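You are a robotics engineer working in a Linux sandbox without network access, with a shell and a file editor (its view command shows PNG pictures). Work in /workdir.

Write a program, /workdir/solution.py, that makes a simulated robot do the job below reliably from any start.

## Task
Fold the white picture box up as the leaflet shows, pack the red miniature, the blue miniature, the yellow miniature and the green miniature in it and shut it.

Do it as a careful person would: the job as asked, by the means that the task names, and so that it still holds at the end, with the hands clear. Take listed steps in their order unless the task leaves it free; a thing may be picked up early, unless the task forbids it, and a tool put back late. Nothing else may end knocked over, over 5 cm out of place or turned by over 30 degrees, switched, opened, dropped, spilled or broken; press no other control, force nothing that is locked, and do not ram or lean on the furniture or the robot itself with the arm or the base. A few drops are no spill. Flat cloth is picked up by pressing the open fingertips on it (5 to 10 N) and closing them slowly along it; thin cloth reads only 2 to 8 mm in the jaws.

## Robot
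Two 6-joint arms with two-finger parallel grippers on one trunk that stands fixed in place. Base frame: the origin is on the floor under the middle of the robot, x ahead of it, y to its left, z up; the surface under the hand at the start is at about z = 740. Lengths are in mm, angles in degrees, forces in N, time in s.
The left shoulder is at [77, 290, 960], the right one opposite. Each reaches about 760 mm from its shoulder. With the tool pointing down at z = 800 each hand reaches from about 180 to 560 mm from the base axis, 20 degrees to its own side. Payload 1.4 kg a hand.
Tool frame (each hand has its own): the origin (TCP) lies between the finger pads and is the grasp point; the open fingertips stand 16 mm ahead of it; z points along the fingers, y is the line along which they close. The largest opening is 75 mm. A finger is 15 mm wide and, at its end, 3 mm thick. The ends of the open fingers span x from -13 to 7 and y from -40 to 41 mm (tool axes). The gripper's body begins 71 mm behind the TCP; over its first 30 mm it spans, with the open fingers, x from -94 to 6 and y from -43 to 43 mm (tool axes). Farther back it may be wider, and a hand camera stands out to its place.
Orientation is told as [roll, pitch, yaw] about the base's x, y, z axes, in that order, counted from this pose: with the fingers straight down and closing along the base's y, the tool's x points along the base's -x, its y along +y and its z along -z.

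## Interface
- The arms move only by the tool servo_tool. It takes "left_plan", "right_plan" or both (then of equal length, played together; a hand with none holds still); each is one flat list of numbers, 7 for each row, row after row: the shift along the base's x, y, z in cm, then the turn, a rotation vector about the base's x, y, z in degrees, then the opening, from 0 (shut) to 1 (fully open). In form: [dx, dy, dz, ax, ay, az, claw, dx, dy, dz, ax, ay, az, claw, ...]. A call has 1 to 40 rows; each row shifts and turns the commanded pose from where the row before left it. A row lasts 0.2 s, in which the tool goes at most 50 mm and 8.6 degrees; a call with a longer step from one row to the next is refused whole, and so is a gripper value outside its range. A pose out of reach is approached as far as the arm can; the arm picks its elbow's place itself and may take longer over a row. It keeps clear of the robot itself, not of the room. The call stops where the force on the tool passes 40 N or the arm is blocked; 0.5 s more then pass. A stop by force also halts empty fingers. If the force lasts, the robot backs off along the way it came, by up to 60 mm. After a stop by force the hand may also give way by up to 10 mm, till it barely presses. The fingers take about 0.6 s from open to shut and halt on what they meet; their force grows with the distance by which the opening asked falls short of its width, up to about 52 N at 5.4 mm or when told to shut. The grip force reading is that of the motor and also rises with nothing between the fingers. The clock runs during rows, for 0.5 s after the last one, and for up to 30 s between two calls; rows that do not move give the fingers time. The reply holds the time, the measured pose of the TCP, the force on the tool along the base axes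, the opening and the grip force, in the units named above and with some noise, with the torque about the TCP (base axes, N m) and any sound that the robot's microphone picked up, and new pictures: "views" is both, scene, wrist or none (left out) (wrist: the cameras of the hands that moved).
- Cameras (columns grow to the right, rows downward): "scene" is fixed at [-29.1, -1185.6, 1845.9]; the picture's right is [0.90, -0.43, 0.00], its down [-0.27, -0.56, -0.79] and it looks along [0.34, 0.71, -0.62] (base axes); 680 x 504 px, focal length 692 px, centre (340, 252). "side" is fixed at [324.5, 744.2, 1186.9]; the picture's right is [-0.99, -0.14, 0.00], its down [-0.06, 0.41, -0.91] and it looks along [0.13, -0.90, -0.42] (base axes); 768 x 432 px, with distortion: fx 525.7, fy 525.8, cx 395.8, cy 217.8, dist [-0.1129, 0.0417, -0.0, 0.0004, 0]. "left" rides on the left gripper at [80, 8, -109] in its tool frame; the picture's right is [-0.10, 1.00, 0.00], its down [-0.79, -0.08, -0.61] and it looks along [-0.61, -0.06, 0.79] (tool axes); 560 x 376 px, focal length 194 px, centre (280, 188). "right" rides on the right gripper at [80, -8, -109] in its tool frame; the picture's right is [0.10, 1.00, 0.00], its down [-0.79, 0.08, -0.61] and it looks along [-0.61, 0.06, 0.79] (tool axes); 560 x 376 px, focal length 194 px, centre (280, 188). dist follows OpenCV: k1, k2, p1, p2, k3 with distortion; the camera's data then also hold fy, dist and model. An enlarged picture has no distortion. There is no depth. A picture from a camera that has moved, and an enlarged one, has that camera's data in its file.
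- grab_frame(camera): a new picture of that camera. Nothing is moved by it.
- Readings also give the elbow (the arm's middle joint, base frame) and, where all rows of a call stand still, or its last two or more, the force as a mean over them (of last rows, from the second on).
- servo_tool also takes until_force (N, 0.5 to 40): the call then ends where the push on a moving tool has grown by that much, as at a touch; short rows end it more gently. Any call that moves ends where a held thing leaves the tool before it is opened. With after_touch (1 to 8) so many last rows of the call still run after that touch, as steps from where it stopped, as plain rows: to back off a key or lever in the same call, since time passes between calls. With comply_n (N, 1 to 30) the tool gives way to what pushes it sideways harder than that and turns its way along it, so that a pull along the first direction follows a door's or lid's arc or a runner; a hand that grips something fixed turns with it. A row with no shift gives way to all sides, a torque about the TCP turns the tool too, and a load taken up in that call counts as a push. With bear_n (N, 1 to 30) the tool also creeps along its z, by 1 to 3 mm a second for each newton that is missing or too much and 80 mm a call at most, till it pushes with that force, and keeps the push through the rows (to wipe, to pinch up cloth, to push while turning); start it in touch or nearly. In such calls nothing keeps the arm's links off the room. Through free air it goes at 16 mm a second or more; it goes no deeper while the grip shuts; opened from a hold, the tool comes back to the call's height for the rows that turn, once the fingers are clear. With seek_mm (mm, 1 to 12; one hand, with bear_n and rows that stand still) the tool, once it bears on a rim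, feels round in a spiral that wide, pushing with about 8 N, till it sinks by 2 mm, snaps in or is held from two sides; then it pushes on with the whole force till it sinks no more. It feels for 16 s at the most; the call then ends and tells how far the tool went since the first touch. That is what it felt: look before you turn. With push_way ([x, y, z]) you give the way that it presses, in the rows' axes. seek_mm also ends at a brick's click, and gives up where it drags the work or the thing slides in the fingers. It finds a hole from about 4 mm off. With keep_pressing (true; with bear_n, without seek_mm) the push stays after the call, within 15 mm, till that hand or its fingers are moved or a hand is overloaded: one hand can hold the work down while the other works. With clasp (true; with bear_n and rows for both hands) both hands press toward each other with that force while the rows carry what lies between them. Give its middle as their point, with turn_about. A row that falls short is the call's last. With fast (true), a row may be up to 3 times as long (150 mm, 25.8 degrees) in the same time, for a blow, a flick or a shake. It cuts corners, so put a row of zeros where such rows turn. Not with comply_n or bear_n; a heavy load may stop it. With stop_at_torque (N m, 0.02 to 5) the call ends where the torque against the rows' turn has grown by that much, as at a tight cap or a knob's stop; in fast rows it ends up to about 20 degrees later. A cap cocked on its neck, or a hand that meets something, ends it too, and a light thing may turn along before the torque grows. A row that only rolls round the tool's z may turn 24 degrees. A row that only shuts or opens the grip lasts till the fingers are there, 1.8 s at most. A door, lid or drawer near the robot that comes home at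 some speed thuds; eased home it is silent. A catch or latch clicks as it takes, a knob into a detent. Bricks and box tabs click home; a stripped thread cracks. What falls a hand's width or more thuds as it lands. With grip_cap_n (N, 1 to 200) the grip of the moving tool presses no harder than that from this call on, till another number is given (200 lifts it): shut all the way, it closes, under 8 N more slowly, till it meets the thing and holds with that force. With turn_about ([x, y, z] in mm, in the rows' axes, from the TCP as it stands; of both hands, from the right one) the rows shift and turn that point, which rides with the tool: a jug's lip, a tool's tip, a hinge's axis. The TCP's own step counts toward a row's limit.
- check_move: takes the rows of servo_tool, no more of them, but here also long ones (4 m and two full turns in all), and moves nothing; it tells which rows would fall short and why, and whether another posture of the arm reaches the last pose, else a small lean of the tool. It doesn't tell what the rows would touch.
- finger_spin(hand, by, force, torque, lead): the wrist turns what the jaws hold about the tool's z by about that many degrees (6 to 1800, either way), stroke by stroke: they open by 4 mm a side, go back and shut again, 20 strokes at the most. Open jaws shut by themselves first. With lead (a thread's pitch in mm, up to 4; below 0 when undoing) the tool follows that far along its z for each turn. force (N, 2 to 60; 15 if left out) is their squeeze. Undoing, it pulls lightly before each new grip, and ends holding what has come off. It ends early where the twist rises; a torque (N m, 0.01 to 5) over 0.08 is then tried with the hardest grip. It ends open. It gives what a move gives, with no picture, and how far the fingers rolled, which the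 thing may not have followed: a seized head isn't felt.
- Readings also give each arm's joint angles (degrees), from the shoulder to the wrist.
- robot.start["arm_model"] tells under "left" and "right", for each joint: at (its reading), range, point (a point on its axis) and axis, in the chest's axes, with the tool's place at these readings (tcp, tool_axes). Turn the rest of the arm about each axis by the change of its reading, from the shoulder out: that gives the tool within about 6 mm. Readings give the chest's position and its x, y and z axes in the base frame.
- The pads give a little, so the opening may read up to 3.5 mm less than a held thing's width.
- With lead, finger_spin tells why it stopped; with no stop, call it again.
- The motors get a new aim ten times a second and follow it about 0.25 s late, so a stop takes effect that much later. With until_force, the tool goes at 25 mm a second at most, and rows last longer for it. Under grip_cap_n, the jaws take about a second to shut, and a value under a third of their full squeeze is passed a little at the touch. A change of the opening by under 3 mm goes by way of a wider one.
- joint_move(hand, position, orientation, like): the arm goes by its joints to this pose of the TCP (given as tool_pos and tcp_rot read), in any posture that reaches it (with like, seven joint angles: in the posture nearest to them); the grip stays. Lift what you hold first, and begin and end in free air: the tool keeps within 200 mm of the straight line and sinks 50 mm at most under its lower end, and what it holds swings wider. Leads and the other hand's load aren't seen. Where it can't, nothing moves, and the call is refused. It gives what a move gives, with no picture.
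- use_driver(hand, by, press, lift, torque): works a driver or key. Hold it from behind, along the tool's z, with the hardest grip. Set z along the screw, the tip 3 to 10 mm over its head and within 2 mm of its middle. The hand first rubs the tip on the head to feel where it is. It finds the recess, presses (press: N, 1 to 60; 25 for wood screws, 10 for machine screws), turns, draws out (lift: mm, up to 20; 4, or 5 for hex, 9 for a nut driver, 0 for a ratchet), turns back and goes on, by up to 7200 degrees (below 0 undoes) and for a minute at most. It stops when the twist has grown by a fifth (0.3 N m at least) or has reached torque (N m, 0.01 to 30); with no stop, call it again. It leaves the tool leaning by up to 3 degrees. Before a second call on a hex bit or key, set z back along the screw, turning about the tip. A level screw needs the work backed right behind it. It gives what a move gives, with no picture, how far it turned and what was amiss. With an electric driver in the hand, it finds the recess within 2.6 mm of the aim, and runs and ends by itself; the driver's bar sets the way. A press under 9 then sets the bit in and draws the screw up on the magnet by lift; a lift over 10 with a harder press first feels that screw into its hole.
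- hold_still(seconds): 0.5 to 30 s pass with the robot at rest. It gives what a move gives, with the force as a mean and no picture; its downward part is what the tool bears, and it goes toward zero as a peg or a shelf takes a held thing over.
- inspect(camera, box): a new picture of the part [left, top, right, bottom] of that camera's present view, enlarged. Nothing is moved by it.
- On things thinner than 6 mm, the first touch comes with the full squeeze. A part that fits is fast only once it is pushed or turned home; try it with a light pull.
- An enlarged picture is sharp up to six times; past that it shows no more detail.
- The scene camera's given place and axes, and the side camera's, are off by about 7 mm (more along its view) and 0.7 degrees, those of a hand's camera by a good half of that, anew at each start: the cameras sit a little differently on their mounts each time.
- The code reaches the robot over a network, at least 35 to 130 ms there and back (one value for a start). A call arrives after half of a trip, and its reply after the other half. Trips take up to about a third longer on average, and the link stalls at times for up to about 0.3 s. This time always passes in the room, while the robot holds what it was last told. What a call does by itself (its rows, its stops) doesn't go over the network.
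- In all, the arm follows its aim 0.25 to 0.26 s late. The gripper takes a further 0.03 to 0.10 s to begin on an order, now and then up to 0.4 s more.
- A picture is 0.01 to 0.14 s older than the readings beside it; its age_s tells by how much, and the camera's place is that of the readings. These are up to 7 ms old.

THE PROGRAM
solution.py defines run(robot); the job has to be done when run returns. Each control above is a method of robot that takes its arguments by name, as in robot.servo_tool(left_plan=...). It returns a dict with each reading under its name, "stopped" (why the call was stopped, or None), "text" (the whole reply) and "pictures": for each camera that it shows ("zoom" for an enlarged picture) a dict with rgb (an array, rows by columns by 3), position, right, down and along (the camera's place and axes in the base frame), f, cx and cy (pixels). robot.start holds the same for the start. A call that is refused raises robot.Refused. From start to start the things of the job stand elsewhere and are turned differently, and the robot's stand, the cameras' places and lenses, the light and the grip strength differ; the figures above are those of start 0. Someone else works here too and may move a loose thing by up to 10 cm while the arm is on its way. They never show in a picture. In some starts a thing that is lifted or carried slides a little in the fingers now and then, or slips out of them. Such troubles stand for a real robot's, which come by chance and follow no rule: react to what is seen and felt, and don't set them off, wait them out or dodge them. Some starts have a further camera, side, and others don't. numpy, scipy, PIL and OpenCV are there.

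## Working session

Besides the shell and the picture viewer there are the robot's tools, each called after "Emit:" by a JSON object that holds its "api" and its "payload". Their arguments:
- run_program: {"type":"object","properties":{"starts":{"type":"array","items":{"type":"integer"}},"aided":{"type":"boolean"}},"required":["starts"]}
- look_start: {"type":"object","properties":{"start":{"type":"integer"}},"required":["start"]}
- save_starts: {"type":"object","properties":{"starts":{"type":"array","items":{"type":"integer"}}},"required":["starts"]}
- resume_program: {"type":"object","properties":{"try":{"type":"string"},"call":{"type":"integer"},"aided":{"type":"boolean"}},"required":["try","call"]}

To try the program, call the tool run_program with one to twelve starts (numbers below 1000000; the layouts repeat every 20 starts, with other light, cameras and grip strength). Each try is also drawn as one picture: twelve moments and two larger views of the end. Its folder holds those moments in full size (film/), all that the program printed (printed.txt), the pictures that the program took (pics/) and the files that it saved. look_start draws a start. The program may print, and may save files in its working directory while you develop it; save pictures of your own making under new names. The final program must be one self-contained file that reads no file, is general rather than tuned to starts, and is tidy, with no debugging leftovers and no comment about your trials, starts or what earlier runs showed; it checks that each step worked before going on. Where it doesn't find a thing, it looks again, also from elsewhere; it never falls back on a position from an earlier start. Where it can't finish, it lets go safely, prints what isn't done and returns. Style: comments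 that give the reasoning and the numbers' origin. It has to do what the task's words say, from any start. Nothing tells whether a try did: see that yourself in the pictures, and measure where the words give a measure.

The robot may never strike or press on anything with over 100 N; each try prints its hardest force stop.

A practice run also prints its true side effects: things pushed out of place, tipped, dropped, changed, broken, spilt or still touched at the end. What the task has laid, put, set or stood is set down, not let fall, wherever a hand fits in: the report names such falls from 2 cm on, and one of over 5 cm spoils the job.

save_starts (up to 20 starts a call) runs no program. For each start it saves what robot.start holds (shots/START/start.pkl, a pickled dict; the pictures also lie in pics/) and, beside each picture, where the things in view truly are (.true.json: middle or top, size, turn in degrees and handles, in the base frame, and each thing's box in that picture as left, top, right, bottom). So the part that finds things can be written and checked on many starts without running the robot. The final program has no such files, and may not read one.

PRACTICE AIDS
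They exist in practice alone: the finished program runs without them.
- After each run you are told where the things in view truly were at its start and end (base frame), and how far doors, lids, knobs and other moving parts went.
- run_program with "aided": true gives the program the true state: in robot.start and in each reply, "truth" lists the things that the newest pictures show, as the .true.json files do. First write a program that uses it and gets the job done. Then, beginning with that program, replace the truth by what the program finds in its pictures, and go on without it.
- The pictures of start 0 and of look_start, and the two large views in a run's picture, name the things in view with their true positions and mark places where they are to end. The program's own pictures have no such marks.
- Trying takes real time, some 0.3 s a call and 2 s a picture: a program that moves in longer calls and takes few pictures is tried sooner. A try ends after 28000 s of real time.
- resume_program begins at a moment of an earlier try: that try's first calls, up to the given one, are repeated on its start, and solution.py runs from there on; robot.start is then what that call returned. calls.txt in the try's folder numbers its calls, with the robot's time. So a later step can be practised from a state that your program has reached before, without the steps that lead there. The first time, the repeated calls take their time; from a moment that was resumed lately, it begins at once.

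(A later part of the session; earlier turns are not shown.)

View /tmp/a.png

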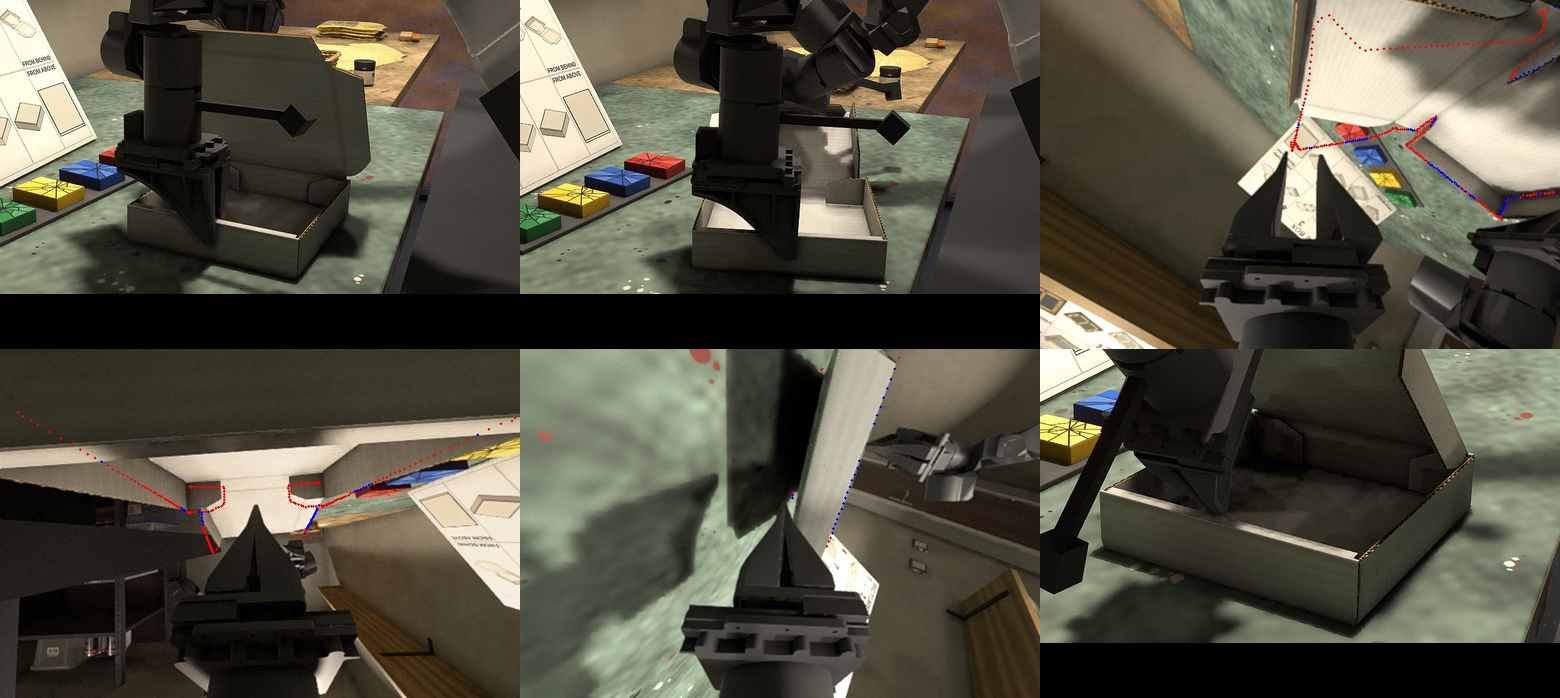

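```bash
cd /workdir; ls; wc -l src/*.py
```

```text
dry.py
geo.py
last
lg
mk
mont.py
pics
runs
shots
solution.py
src
start0
  297 src/arm.py
  160 src/box.py
  100 src/dev.py
   60 src/dev_old.py
   56 src/e_ear.py
   55 src/e_fold.py
   95 src/e_ratchet.py
  147 src/eye.py
  605 src/job.py
   69 src/lib0.py
    5 src/x.py
 1649 total
```

```bash
cd /workdir; cat src/job.py
```

```text
UP = vec(0, 0, 1)
CLEAR = 75.0
HEEL = vec(6, 0, 16)
REACH = {'side': 39.0, 'wing': 30.5, 'flap': 32.6, 'inner': 36.4}


class Trouble(Exception):
    pass


def sin(degrees):
    return np.sin(np.radians(degrees))


def cos(degrees):
    return np.cos(np.radians(degrees))


def sprung(angle):
    return max(0.0, 0.6 * (angle - 15))


class Pinch:
    def __init__(self, job, arm, name, along, lean):
        self.job, self.arm, self.name = job, arm, name
        i = BLANK.names.index(name)
        self.axis = BLANK.axis[i]
        self.out = np.cross(UP, self.axis)
        self.reach = REACH[name.rstrip('+-')]
        self.hinge = BLANK.pivot[i] + np.abs(self.axis) * along + UP * CARD / 2
        own = arm.own
        self.upright = turn(-own * lean, 0, 0) @ turn(0, 0, -own * 90) @ DOWN if self.out[0] else turn(0, -lean, 0) @ DOWN
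        self.corner = -6 * np.sign(np.round(self.upright[2, 0], 3))
        self.inward = -np.sign(self.upright[:, 1] @ self.out)

    def R(self, roll):
        return self.job.heading() @ turn(self.axis * roll) @ self.upright

    def anchor(self, opening):
        return vec(self.corner, self.inward * opening / 2, 16)

    def spot(self, inset, height=0.0):
        return self.job.place(*(self.hinge - self.out * inset + UP * height))

    def force(self, down):
        return vec(down / 4 * max(0, 1 - self.roll / 30) * (self.out[0] < 0), 0, -down)

    def aim(self, inset, opening, roll):
        self.inset, self.opening, self.wide, self.roll = inset, opening, opening, roll
        return self

    def straddle(self, angle):
        return self.aim(-1.5, self.reach * cos(angle) + 4.5, -0.5)

    def target(self, height):
        return self.spot(self.inset, height), self.R(self.roll), self.anchor(self.opening)

    def land(self, down, both=False):
        self.arm.settle().to(*self.target(10), step=8).to(*self.target(0), step=3)
        self.foot = self.anchor(0 if both else self.opening)
        self.arm.to(point=self.foot, push=self.force(down))

    def ease(self):
        excess = np.linalg.norm(self.arm.force()) - 31
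        if excess > 0:
            self.arm.to(point=self.foot, push=self.arm.push * (1 - excess / np.linalg.norm(self.arm.push)))

    def bite(self, force, lift=0.0):
        arm = self.arm
        if not arm.wait(1, claw=arm.opening() - 5.5).go():
            return False
        for k in range(9):
            self.job.trace(arm)
            if arm.grip() > force:
                break
            if k > 2 and lift:
                self.opening = arm.opening()
                self.tilt(self.roll + lift, 1)
            if not arm.wait(1, claw=min(arm.claw - 1.05, arm.opening() - 2.2)).go():
                return False
        self.opening = arm.opening()
        return arm.grip() > 5

    def tilt(self, roll, step):
        self.roll = roll
        self.arm.to(R=self.R(roll), point=self.anchor(self.opening), push=self.arm.push, step=step)

    def twist(self, roll, down):
        self.roll = roll
        order = self.arm.claw - (1.05 if self.arm.grip() < 11 else 0)
        self.arm.to(*self.target(0), self.force(down), order, 2)

    def leave(self):
        self.arm.to(point=self.anchor(self.opening), push=-UP * 4, claw=self.wide + 4, step=3)
        self.arm.to(self.spot(5, 6), self.R(3), self.anchor(self.wide + 4), step=7)
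        self.job.rise(self.arm)


class Job:
    def __init__(self, robot):
        self.robot, self.rig = robot, Rig(robot)
        self.left, self.right = self.rig.left, self.rig.right
        self.eye = Tracker(self.rig)
        self.box = self.eye.box

    def heading(self):
        return turn(0, 0, self.box[3])

    def place(self, *point):
        return self.box[:3] + self.heading() @ vec(*point)

    def angle(self, name):
        return self.eye.angles[BLANK.names.index(name)]

    def on(self, name, point, **angles):
        bent = [angles.get(n, a) for n, a in zip(BLANK.names, self.eye.angles)]
        R, t = BLANK.frames(self.box, bent)
        i = BLANK.names.index(name)
        return t[i] + R[i] @ vec(*point)

    def look(self, *arms, widest=7):
        shots = [self.eye.take(a, self.robot.grab_frame(camera=a.name)['pictures'][a.name]) for a in arms]
        self.eye.loosen(3, 1.5)
        self.eye.fit(shots, widest)

    def rise(self, arm, height=CLEAR):
        p, R = arm.goal()
        tip = p + R @ SHUT_TIP
        if tip[2] < TABLE + height - 3:
            arm.to(vec(*tip[:2], TABLE + height), step=20)

    def route(self, arm, place, R, point=SHUT_TIP, claw=None):
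        claw = arm.claw if claw is None else claw
        card = np.vstack([dots @ R.T + t for dots, R, t in zip(BLANK.dots, *self.eye.frames())])
        route = Route(arm, self.right if arm is self.left else self.left, np.c_[card, np.zeros(len(card))], max(claw, arm.claw))
        path = route.find(arm.posture(place, R, point))
        self.routed(route, path)
        for q in path:
            arm.swing(q, arm.claw if len(path) > 1 and q is path[0] else claw)
        return arm

    def travel(self, arm, *target, **options):
        return self.route(arm, *target, **options).go()

    def gather(self, targets):
        for arm in sorted(targets, key=lambda arm: arm.own * (arm.at() - targets[arm][0])[1]):
            self.travel(arm, *targets[arm])

    def park(self, arm):
        self.travel(arm, vec(330, arm.own * 330, TABLE + 170), DOWN, claw=SPAN)

    def calibrate(self):
        pictures = {self.left: [], self.right: []}
        views = ((40, 150, 150, -20, 0, -20), (90, 130, 110, -10, -20, -75), (60, 130, 100, -35, 0, 30))
        for k, (ahead, aside, height, roll, pitch, yaw) in enumerate(views):
            for arm, own in ((self.left, 1), (self.right, -1)):
                place = vec(max(self.box[0] + ahead, 340), np.clip(self.box[1] - 60, -60, 60) + own * aside, TABLE + height)
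                arm.swing(arm.posture(place, turn(roll * own, pitch, 0) @ turn(0, 0, yaw * own) @ DOWN), SPAN)
            self.rig.go()
            for arm, picture in zip(pictures, self.look(self.left, self.right, widest=14 if k == 0 else 7)):
                pictures[arm].append(picture)
        for arm in pictures:
            self.eye.see_fingers(arm, pictures[arm])

    def stance(self, arm, lean, yaw):
        return self.heading() @ turn(-arm.own * lean, 0, 0) @ turn(0, 0, -arm.own * yaw) @ DOWN

    def press(self, spots, force, lean=15, opening=SPAN, square=True):
        undo = np.eye(3) if square else self.heading().T
        self.gather({arm: (self.place(*spot, 16), undo @ self.stance(arm, lean, 90), HEEL, opening)
                     for arm, spot in spots.items()})
        for arm, spot in spots.items():
            arm.settle().to(self.place(*spot, CARD), point=HEEL, step=3).to(point=HEEL, push=-UP * force)
        self.rig.go()

    def lift(self, arm):
        arm.to(step=3)
        self.rise(arm)

    def drag(self, goal):
        spots = {}
        for arm, y in ((self.left, 86), (self.right, -142)):
            spots[arm] = (-82 if self.place(-82, y, 0)[0] > 240 else 82, y)
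        self.press(spots, 13, lean=18, opening=0, square=False)
        start = {arm: self.place(*spot, CARD) for arm, spot in spots.items()}
        ways = {arm: (goal[:3] + (*spot, CARD) - start[arm]) * 1.1 for arm, spot in spots.items()}
        extra = {arm: ways[arm] / max(4, np.linalg.norm(ways[arm])) * 6.5 for arm in spots}
        legs = int(max(np.linalg.norm(way) for way in ways.values()) / 60) + 1
        for share in [*(np.arange(1, legs + 1) / legs), 1, 1]:
            for arm in spots:
                arm.to(start[arm] + ways[arm] * share, point=HEEL, push=extra[arm] - UP * 13, step=10)
            self.rig.go()
            for arm in spots:
                extra[arm] = np.clip(extra[arm] + arm.lack(HEEL) * (1, 1, 0), -12, 12)
        for arm in spots:
            arm.to(point=HEEL, push=-UP * 13)
            self.lift(arm)
            arm.wait(1, claw=SPAN)
        self.rig.go()
        self.box[:] = goal
        self.eye.loosen(8, 3)
        self.look(self.left, self.right, widest=14)

    def handle(self, height, tipped=0, unfolded=0):
        angle = self.angle('side+') - unfolded
        tip = turn(0, -tipped, 0)
        point = vec(-91.5, 0, CARD / 2) + tip @ vec(183 + height * cos(angle), 65 + height * 0.6, height * sin(angle))
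        return self.place(*point), self.heading() @ tip @ turn(0, 90 - angle, 0) @ turn(-33, 0, 0) @ turn(0, 0, -90) @ DOWN

    def take_handle(self):
        self.travel(self.left, *self.handle(55), claw=36)
        self.look(self.left)
        self.left.settle().to(*self.handle(14), step=8).wait(1, claw=0).go()

    def leave_handle(self):
        self.left.to(*self.handle(14), step=8).wait(1, claw=30)
        self.rise(self.left)
        self.left.wait(1, claw=SPAN).go()
        self.eye.loosen(5, 2)

    def carry(self, goal):
        self.park(self.right)
        self.take_handle()
        self.left.to(*self.handle(14, 3), step=8)
        self.box[:] = goal
        self.left.to(*self.handle(14, 3), step=12)
        self.leave_handle()
        self.look(self.left, widest=10)

    def prise(self):
        self.travel(self.left, *self.handle(55), claw=36)
        self.press({self.right: (-103, -62)}, 20, lean=23, opening=0)
        self.take_handle()
        way = [(tipped, tipped * 0.3) for tipped in range(5, 61, 5)]
        for tipped, unfolded in way:
            self.left.to(*self.handle(14, tipped, unfolded), push=turn(0, -tipped, 0) @ UP * min(2, tipped / 10))
            if tipped in (20, 45): self.rig.go(); self.note('side- side+')
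        self.rig.go()
        self.rig.reply = self.robot.hold_still(seconds=10)
        self.note('side- side+'); self.shot('side')
        for tipped, unfolded in way[-2:3:-1]:
            self.left.to(*self.handle(14, tipped, unfolded))
        self.lift(self.right.wait(len(self.left.rows)))
        self.rig.go()
        self.left.to(*self.handle(14, 10), step=8)
        self.leave_handle()
        self.eye.expect(12, **{'side-': 33})

    def room(self, y):
        R, t = BLANK.frames(vec(0, y, 0, 0), self.eye.angles)
        rim = BLANK.rim(R, t, vec(0, 0, 1000))[0]
        level = np.abs(rim[:, 1:2] - self.board[:, 1]) < 10
        return (self.board[:, 0] - rim[:, :1])[level].min(initial=1000)

    def slide(self, x, y, margin):
        goal = vec(min(x, self.room(y) - margin - 3), y, self.box[2], 0)
        for _ in range(6):
            if (np.abs(goal - self.box) < (9, 25, 9, 4)).all():
                return
            self.carry(goal) if self.angle('side+') > 65 else self.drag(goal)
        raise Trouble('the blank does not slide into place')

    def lever(self, *hands):
        angle = self.angle(hands[0].name)
        catcher = hands[-1] if angle < 7 else None
        for hand in hands:
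            hand.aim(13, hand.reach + 17, -3) if hand is catcher else hand.straddle(angle)
        self.gather({hand.arm: (*hand.target(hand.reach * sin(angle) + 22), hand.opening) for hand in hands})
        self.look(*[hand.arm for hand in hands])
        for hand in hands:
            hand.land(23, both=hand is catcher)
        good = self.rig.go()
        for hand in hands:
            self.trace(hand.arm, 1)
            hand.ease()
        good = good and self.rig.go()
        if good and catcher:
            good = catcher.bite(8.5)
            catcher.tilt(3, 1.1)
            self.rig.go()
        for hand in hands:
            if good and hand is catcher:
                hand.arm.wait(1, claw=hand.opening + 7).go()
                hand.straddle(7)
                hand.arm.to(step=3).to(*hand.target(14), claw=hand.opening, step=8, gradually=True).go()
                hand.land(23)
                self.rig.go()
                hand.ease()
                self.rig.go()
            good = good and hand.bite(12.5, 0.4)
        for roll in (5, 10, 16, 24, 32, 41, 50) if good else ():
            for hand in hands:
                hand.twist(roll, np.interp(roll + angle, (20, 50), (23, 10)))
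            self.rig.go()
            if max(hand.arm.grip() for hand in hands) < 1:
                break
            if roll in (10, 50):
                self.probe(hands[0])
        else:
            self.rig.reply = self.robot.hold_still(seconds=5)
        for hand in hands:
            hand.leave()
        self.rig.go()
        self.eye.expect(12, **{hands[0].name: sprung(max(angle, 7) + hands[0].roll)})

    def overfold(self, hand):
        start, arm = self.angle(hand.name), hand.arm
        hand.aim(12, 12 + hand.reach * cos(start) + 8, 0)
        self.travel(arm, *hand.target(hand.reach * sin(start) + 15), hand.opening)
        self.look(arm)
        hand.land(12)
        arm.wait(1, claw=hand.opening - 8).go()
        for hand.roll, share in ((8, 0.7), (15, 0.5), (22, 0.35), (29, 0.2), (35, 0), (44, 0), (51, 0)):
            hand.opening = max(CARD, hand.wide * share)
            hand.inset = min(hand.inset, max(CARD, hand.opening / 3))
            arm.to(*hand.target(0), hand.force(10), hand.wide * share, 3, True).go()
        self.rig.reply = self.robot.hold_still(seconds=15)
        self.note(hand.name)
        arm.to(hand.spot(CARD), hand.R(20), hand.anchor(CARD), -UP * 4, step=4).go()
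        arm.to(hand.spot(10, 2), hand.R(5), hand.anchor(30), claw=30, step=5)
        self.rise(arm)
        self.rig.go()
        self.eye.expect(8, **{hand.name: 80})

    def crease(self, name, middle, apart, leans, y):
        for _ in range(10):
            angle = self.angle(name)
            if angle > 74:
                return
            self.slide(338, y, 12) if name.endswith('+') else self.slide(362, y, 2)
            if angle < 16 and name == 'side-':
                self.prise()
            elif angle < 16:
                self.lever(Pinch(self, self.left, name, middle + apart, leans[0]),
                           Pinch(self, self.right, name, middle - apart, leans[1]))
            else:
                self.park(self.right)
                (self.lever if angle < 33 else self.overfold)(Pinch(self, self.left, name, middle + 30, 20))
            self.look(self.left, widest=10)
        raise Trouble('the %s does not stay up' % name)

    def fold_far_side(self):
        self.crease('side+', 0, 72, (20, 22), 0)

    def fold_near_side(self):
        self.crease('side-', 0, 72, (20, 22), 0)

    def sweep(self, arm, name, final):
        i = BLANK.names.index(name)
        side, end = np.sign(BLANK.outline[i][0, 0]), np.sign(BLANK.pivot[i, 1])
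        R = self.stance(arm, 0, -55)
        if side > 0:
            R = turn(0, -10, 0) @ R
        def spot(angle, height=0):
            return self.on(name, (side * 108, end * 126, -6), **{name: angle}) + UP * height
        start = self.angle(name) - 30
        self.travel(arm, spot(start, 45), R, claw=0)
        self.look(arm)
        arm.settle().to(spot(start), step=8)
        for angle in np.arange(start + 12, final, 12):
            arm.to(spot(angle), step=8)
        arm.to(spot(final)).go()
        for _ in range(3):
            self.note(name, arm)
            arm.to(push=np.clip(arm.push + 0.8 * arm.lack(SHUT_TIP), -4, 4)).wait(2).go()
        self.rig.reply = self.robot.hold_still(seconds=10)
        self.note(name, arm)
        arm.to(spot(120), step=8).to(spot(95), step=8).to(spot(70), step=8).to(spot(70, 50), step=15).go()
        self.eye.expect(10, **{name: 0.6 * final})
        self.look(arm)

    def tuck(self, arm, name):
        final = 153
        for _ in range(4):
            if self.angle(name) > 86:
                return
            self.sweep(arm, name, final)
            final = min(175, final + (92 - self.angle(name)) / 0.6)

    def fold_ears(self):
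        self.slide(362, 0, 2)
        for arm, holder, y, pair in ((self.left, self.right, -150, 'ear'), (self.right, self.left, 140, 'heel')):
            self.park(arm)
            self.press({holder: (0, y)}, 20)
            for name in (pair + '+', pair + '-'):
                self.tuck(arm, name)
            self.lift(holder)
            self.rise(arm)
            self.rig.go()

    def wall_grip(self, arm, name, y, height, lean, angle=None):
        side, angle = 1 if name.endswith('+') else -1, angle or self.angle(name)
        return (self.on(name, (side * (91.5 + height), y - arm.own * (14 - height) * sin(lean), CARD / 2), **{name: angle}),
                self.heading() @ turn(0, side * (90 - angle), 0) @ self.heading().T @ self.stance(arm, lean, 90))

    def roll_front(self):
        arm, holder = self.left, self.right
        def pose(front, top, inner, tilt, opening=0):
            return (self.on('inner', (-15, 166, -1), front=front, top=top, inner=inner),
                    self.heading() @ turn(-tilt, 0, 0) @ DOWN, vec(0, -opening / 2, 16))
        place, R, point = pose(4, 0, 0, 55)
        back = self.heading() @ vec(0, 35, 0)
        self.gather({arm: (place + back + UP * 25, R, point, 0), holder: (*self.wall_grip(holder, 'side-', -45, 55, 22), SHUT_TIP, 36)})
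        self.look(arm, holder)
        grip = self.wall_grip(holder, 'side-', -45, 14, 22)
        holder.settle().to(*grip, step=8).wait(1, claw=0)
        arm.settle().to(place + back, step=8).go()
        holder.to(grip[0] + UP * 25, turn(0, 4, 0) @ grip[1], step=8).go()
        arm.to(place, step=8).go()
        holder.to(*grip, step=8).to(push=-UP * 22).go()
        self.note('front top inner side-', holder)
        self.look(holder)
        root = vec(0, 0, 30)
        held, origin = holder.at(root), self.box[:3].copy()
        way = [(f, 0, 0, 55) for f in (15, 30, 45, 60, 75, 90)]
        way += [(90, t, 0, 55 - t * 2 / 3) for t in (15, 30, 45, 60, 75, 90)] + [(90, 90, 15, -5), (90, 90, 15, -5, 48)]
        way += [(90, 90, i, -5 + i / 18, 12 + 23.4 * cos(i) - 2.4 * sin(i) + max(0, 50 - i) / 3) for i in (30, 40, 50, 60, 70, 80, 90)]
        extra = np.zeros(3)
        for stage in way:
            place, R, point = pose(*stage)
            bent = sum(stage[:3])
            push = self.heading() @ vec(0, -sin(min(bent, 180)), cos(min(bent, 180))) * np.interp(bent, (90, 120, 195), (2, 4, 8))
            arm.to(place, R, point, push + extra, -2 * point[1], 6, True).go()
            if bent == 75:
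                holder.to(R=self.wall_grip(holder, 'side-', -45, 14, 22, 95)[1], point=root, push=holder.push, step=4).go()
            extra = np.clip(extra + 0.7 * arm.lack(point), -8, 8)
            self.box[:2] = (origin + holder.at(root) - held)[:2]
            if bent > 20: self.note('front top inner ear+ ear- side+ side-')
            if stage[:3] in ((90, 90, 15), (90, 90, 50)): self.shot('side')
        arm.to(place, R, point, -UP * 5, claw=0).wait(3).go()
        self.note('front top inner ear+ ear- side+ side-'); self.shot('side')
        arm.to(step=3).wait(1, claw=35)
        self.rise(arm)
        holder.to(step=4).wait(1, claw=30)
        self.rise(holder)
        self.rig.go()
        self.look(arm, holder); self.shot('side')

    def seat(self):
        arm = self.left
        R = self.stance(arm, 0, 90)
        self.travel(arm, self.place(0, 91, 58), R, claw=0)
        self.look(arm)
        arm.settle().to(self.place(0, 91, 44), step=4).to(push=-UP * 28).wait(10).go()
        self.note('front top inner side+')
        self.lift(arm)
        self.rig.go()

    def front_grip(self, height=16, tipped=0):
        tip = turn(-tipped, 0, 0)
        return self.place(*(vec(0, 98, 0) + tip @ vec(0, -5, height))), self.heading() @ tip @ DOWN

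    def take_front(self):
        self.travel(self.left, *self.front_grip(60), claw=36)
        self.look(self.left)
        self.left.settle().to(*self.front_grip(), step=8).wait(1, claw=6).go()

    def shift(self, x, y, yaw):
        self.left.to(*self.front_grip(18), step=8)
        self.box[[0, 1, 3]] = x, y, yaw
        self.left.to(*self.front_grip(18), step=8).to(*self.front_grip()).to(push=-UP * 14).go()
        self.eye.loosen(4, 2)

    def raise_lid(self):
        arm = self.right
        def pose(bent):
            back = min(bent, 90)
            return (self.on('lid', (0, np.interp(bent, (30, 70), (-332, -295)), -2), back=back, lid=bent - back),
                    self.heading() @ turn(np.interp(bent, (55, 120), (55, 35)), 0, 0) @ DOWN)
        self.take_front()
        self.shift(360, 20, 0)
        place, R = pose(1.5)
        back = self.heading() @ vec(0, -45, 0)
        self.travel(arm, place + back + UP * 20, R, claw=0)
        self.look(arm, self.left)
        arm.settle().to(place + back, step=8)
        self.left.to(*self.front_grip(16, 9), step=3).go()
        self.shot('side', (0, -150, 20), 160)
        arm.to(place, step=8).go()
        self.left.to(*self.front_grip(), step=3).to(push=-UP * 14).go()
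        self.note('back lid flap top', arm)
        for bent in range(10, 126, 5):
            arm.to(*pose(bent), step=20)
        self.rig.go()
        self.rig.reply = self.robot.hold_still(seconds=10)
        self.note('back lid flap top', arm); self.shot('side', (0, -50, 80), 160)
        for bent in range(115, 40, -10):
            arm.to(*pose(bent), step=20)
        self.rig.go()
        self.eye.expect(6, back=50, lid=12)
        self.look(arm, self.left)

    def edge_grip(self, name, point, out, lean, **angles):
        bent = [angles.get(n, a) for n, a in zip(BLANK.names, self.eye.angles)]
        R, t = BLANK.frames(self.box, bent)
        i = BLANK.names.index(name)
        z, x = vec(-out * sin(lean), cos(lean), 0), vec(-out * cos(lean), -sin(lean), 0)
        return t[i] + R[i] @ vec(*point, CARD / 2), R[i] @ np.c_[x, np.cross(z, x), z]

    def stand_back(self):
        self.travel(self.right, vec(380, -380, TABLE + 190), turn(25, -15, 0) @ DOWN)

    def fold_wing(self, name):
        arm, side = self.right, 1 if name.endswith('+') else -1
        def pose(angle, off=0):
            return self.edge_grip(name, (side * (110 + off * sin(10)), -285 - off * cos(10)), side, 10, **{name: angle})
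        start = self.angle(name)
        self.travel(arm, *pose(start, 50), claw=50)
        self.look(arm)
        arm.settle().to(*pose(start), step=10).wait(1, claw=0).go()
        self.note('back lid flap ' + name, arm)
        for angle in np.arange(start + 10, 150, 7):
            arm.to(*pose(angle))
        arm.to(*pose(152)).go()
        self.rig.reply = self.robot.hold_still(seconds=15)
        self.note('back lid flap ' + name, arm); self.shot('right')
        for angle in range(145, 84, -10):
            arm.to(*pose(angle))
        arm.wait(1, claw=22).to(*pose(85, 55), step=15).go()
        self.eye.expect(8, **{name: 85})
        self.look(arm)

    def fold_wings(self):
        self.stand_back()
        self.shift(325, 80, -28)
        for name in ('wing+', 'wing-'):
            self.fold_wing(name)

    def fold_flap(self):
        arm = self.right
        back, lid = self.angle('back'), self.angle('lid')
        def pose(angle, lowered=0, off=0):
            return self.edge_grip('flap', (-off * sin(35), -329 - off * cos(35)), 1, -35, flap=angle,
                                  back=back - lowered * 0.7, lid=lid - lowered * 0.3)
        self.stand_back()
        self.shift(335, 20, 20)
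        self.travel(arm, *pose(0, 0, 55), claw=50)
        self.look(arm)
        back, lid = self.angle('back'), self.angle('lid')
        arm.settle().to(*pose(0), step=10).wait(1, claw=0).go()
        for angle in range(8, 129, 8):
            arm.to(*pose(angle, min(35, angle / 2)))
        self.rig.go()
        self.rig.reply = self.robot.hold_still(seconds=10)
        self.note('back lid flap', arm); self.shot('side', (0, -150, 60), 160)
        for angle in range(120, 71, -8):
            arm.to(*pose(angle, (angle - 70) * 0.6))
        arm.wait(1, claw=25).to(*pose(72, 0, 60), step=15).go()
        self.eye.expect(8, flap=72)
        self.look(arm)

    def leave_front(self):
        self.stand_back()
        self.shift(360, 0, 0)
        self.left.to(step=3).wait(1, claw=30)
        self.rise(self.left)
        self.rig.go()

    def shut(self):
        arm, horn = self.right, self.left
        def pose(bent):
            back = min(bent, 90)
            return (self.on('lid', (0, -235, -2), back=back, lid=bent - back),
                    self.heading() @ turn(np.interp(bent, (55, 170), (55, 20)), 0, 0) @ DOWN)
        R, corner = self.stance(horn, 48, 90), HEEL
        start = self.angle('back') + self.angle('lid')
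        self.travel(horn, self.place(0, 94, 58), R, corner, claw=0)
        self.travel(arm, *pose(start - 15), claw=0)
        self.look(horn, arm)
        horn.settle().to(self.place(0, 94, 42), point=corner, step=4).to(point=corner, push=-UP * 16).go()
        for bent in np.arange(start - 10, 125, 6):
            arm.to(*pose(bent), step=15)
        for bent, push in ((130, 2), (138, 3), (146, 3), (154, 4), (162, 6), (168, 8), (172, 10), (174, 12)):
            arm.to(*pose(bent), push=self.heading() @ vec(0, sin(bent), cos(bent)) * push, step=5).go()
            self.note('back lid flap wing+ wing-', arm)
            if bent in (146, 168, 174): self.shot('side')
        self.lift(horn)
        self.rig.go()
        arm.to(*pose(180), push=-UP * 20, step=4).wait(25).go()
        self.note('back lid flap wing+ wing-', arm); self.shot('side')
        self.lift(arm)
        self.rig.go()
        self.look(arm, horn)
        self.rig.reply = self.robot.hold_still(seconds=20)
        self.note('back lid flap wing+ wing-', arm); self.shot('side')

    def routed(self, route, path):
        pass

    def note(self, name, arm=None):
        pass

    def shot(self, *a):
        pass

    def probe(self, hand):
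        pass

    def trace(self, arm, force=0):
        pass


STEPS = ['calibrate', 'fold_far_side', 'fold_near_side', 'fold_ears', 'roll_front', 'seat', 'raise_lid', 'fold_wings', 'fold_flap', 'leave_front', 'shut']
```

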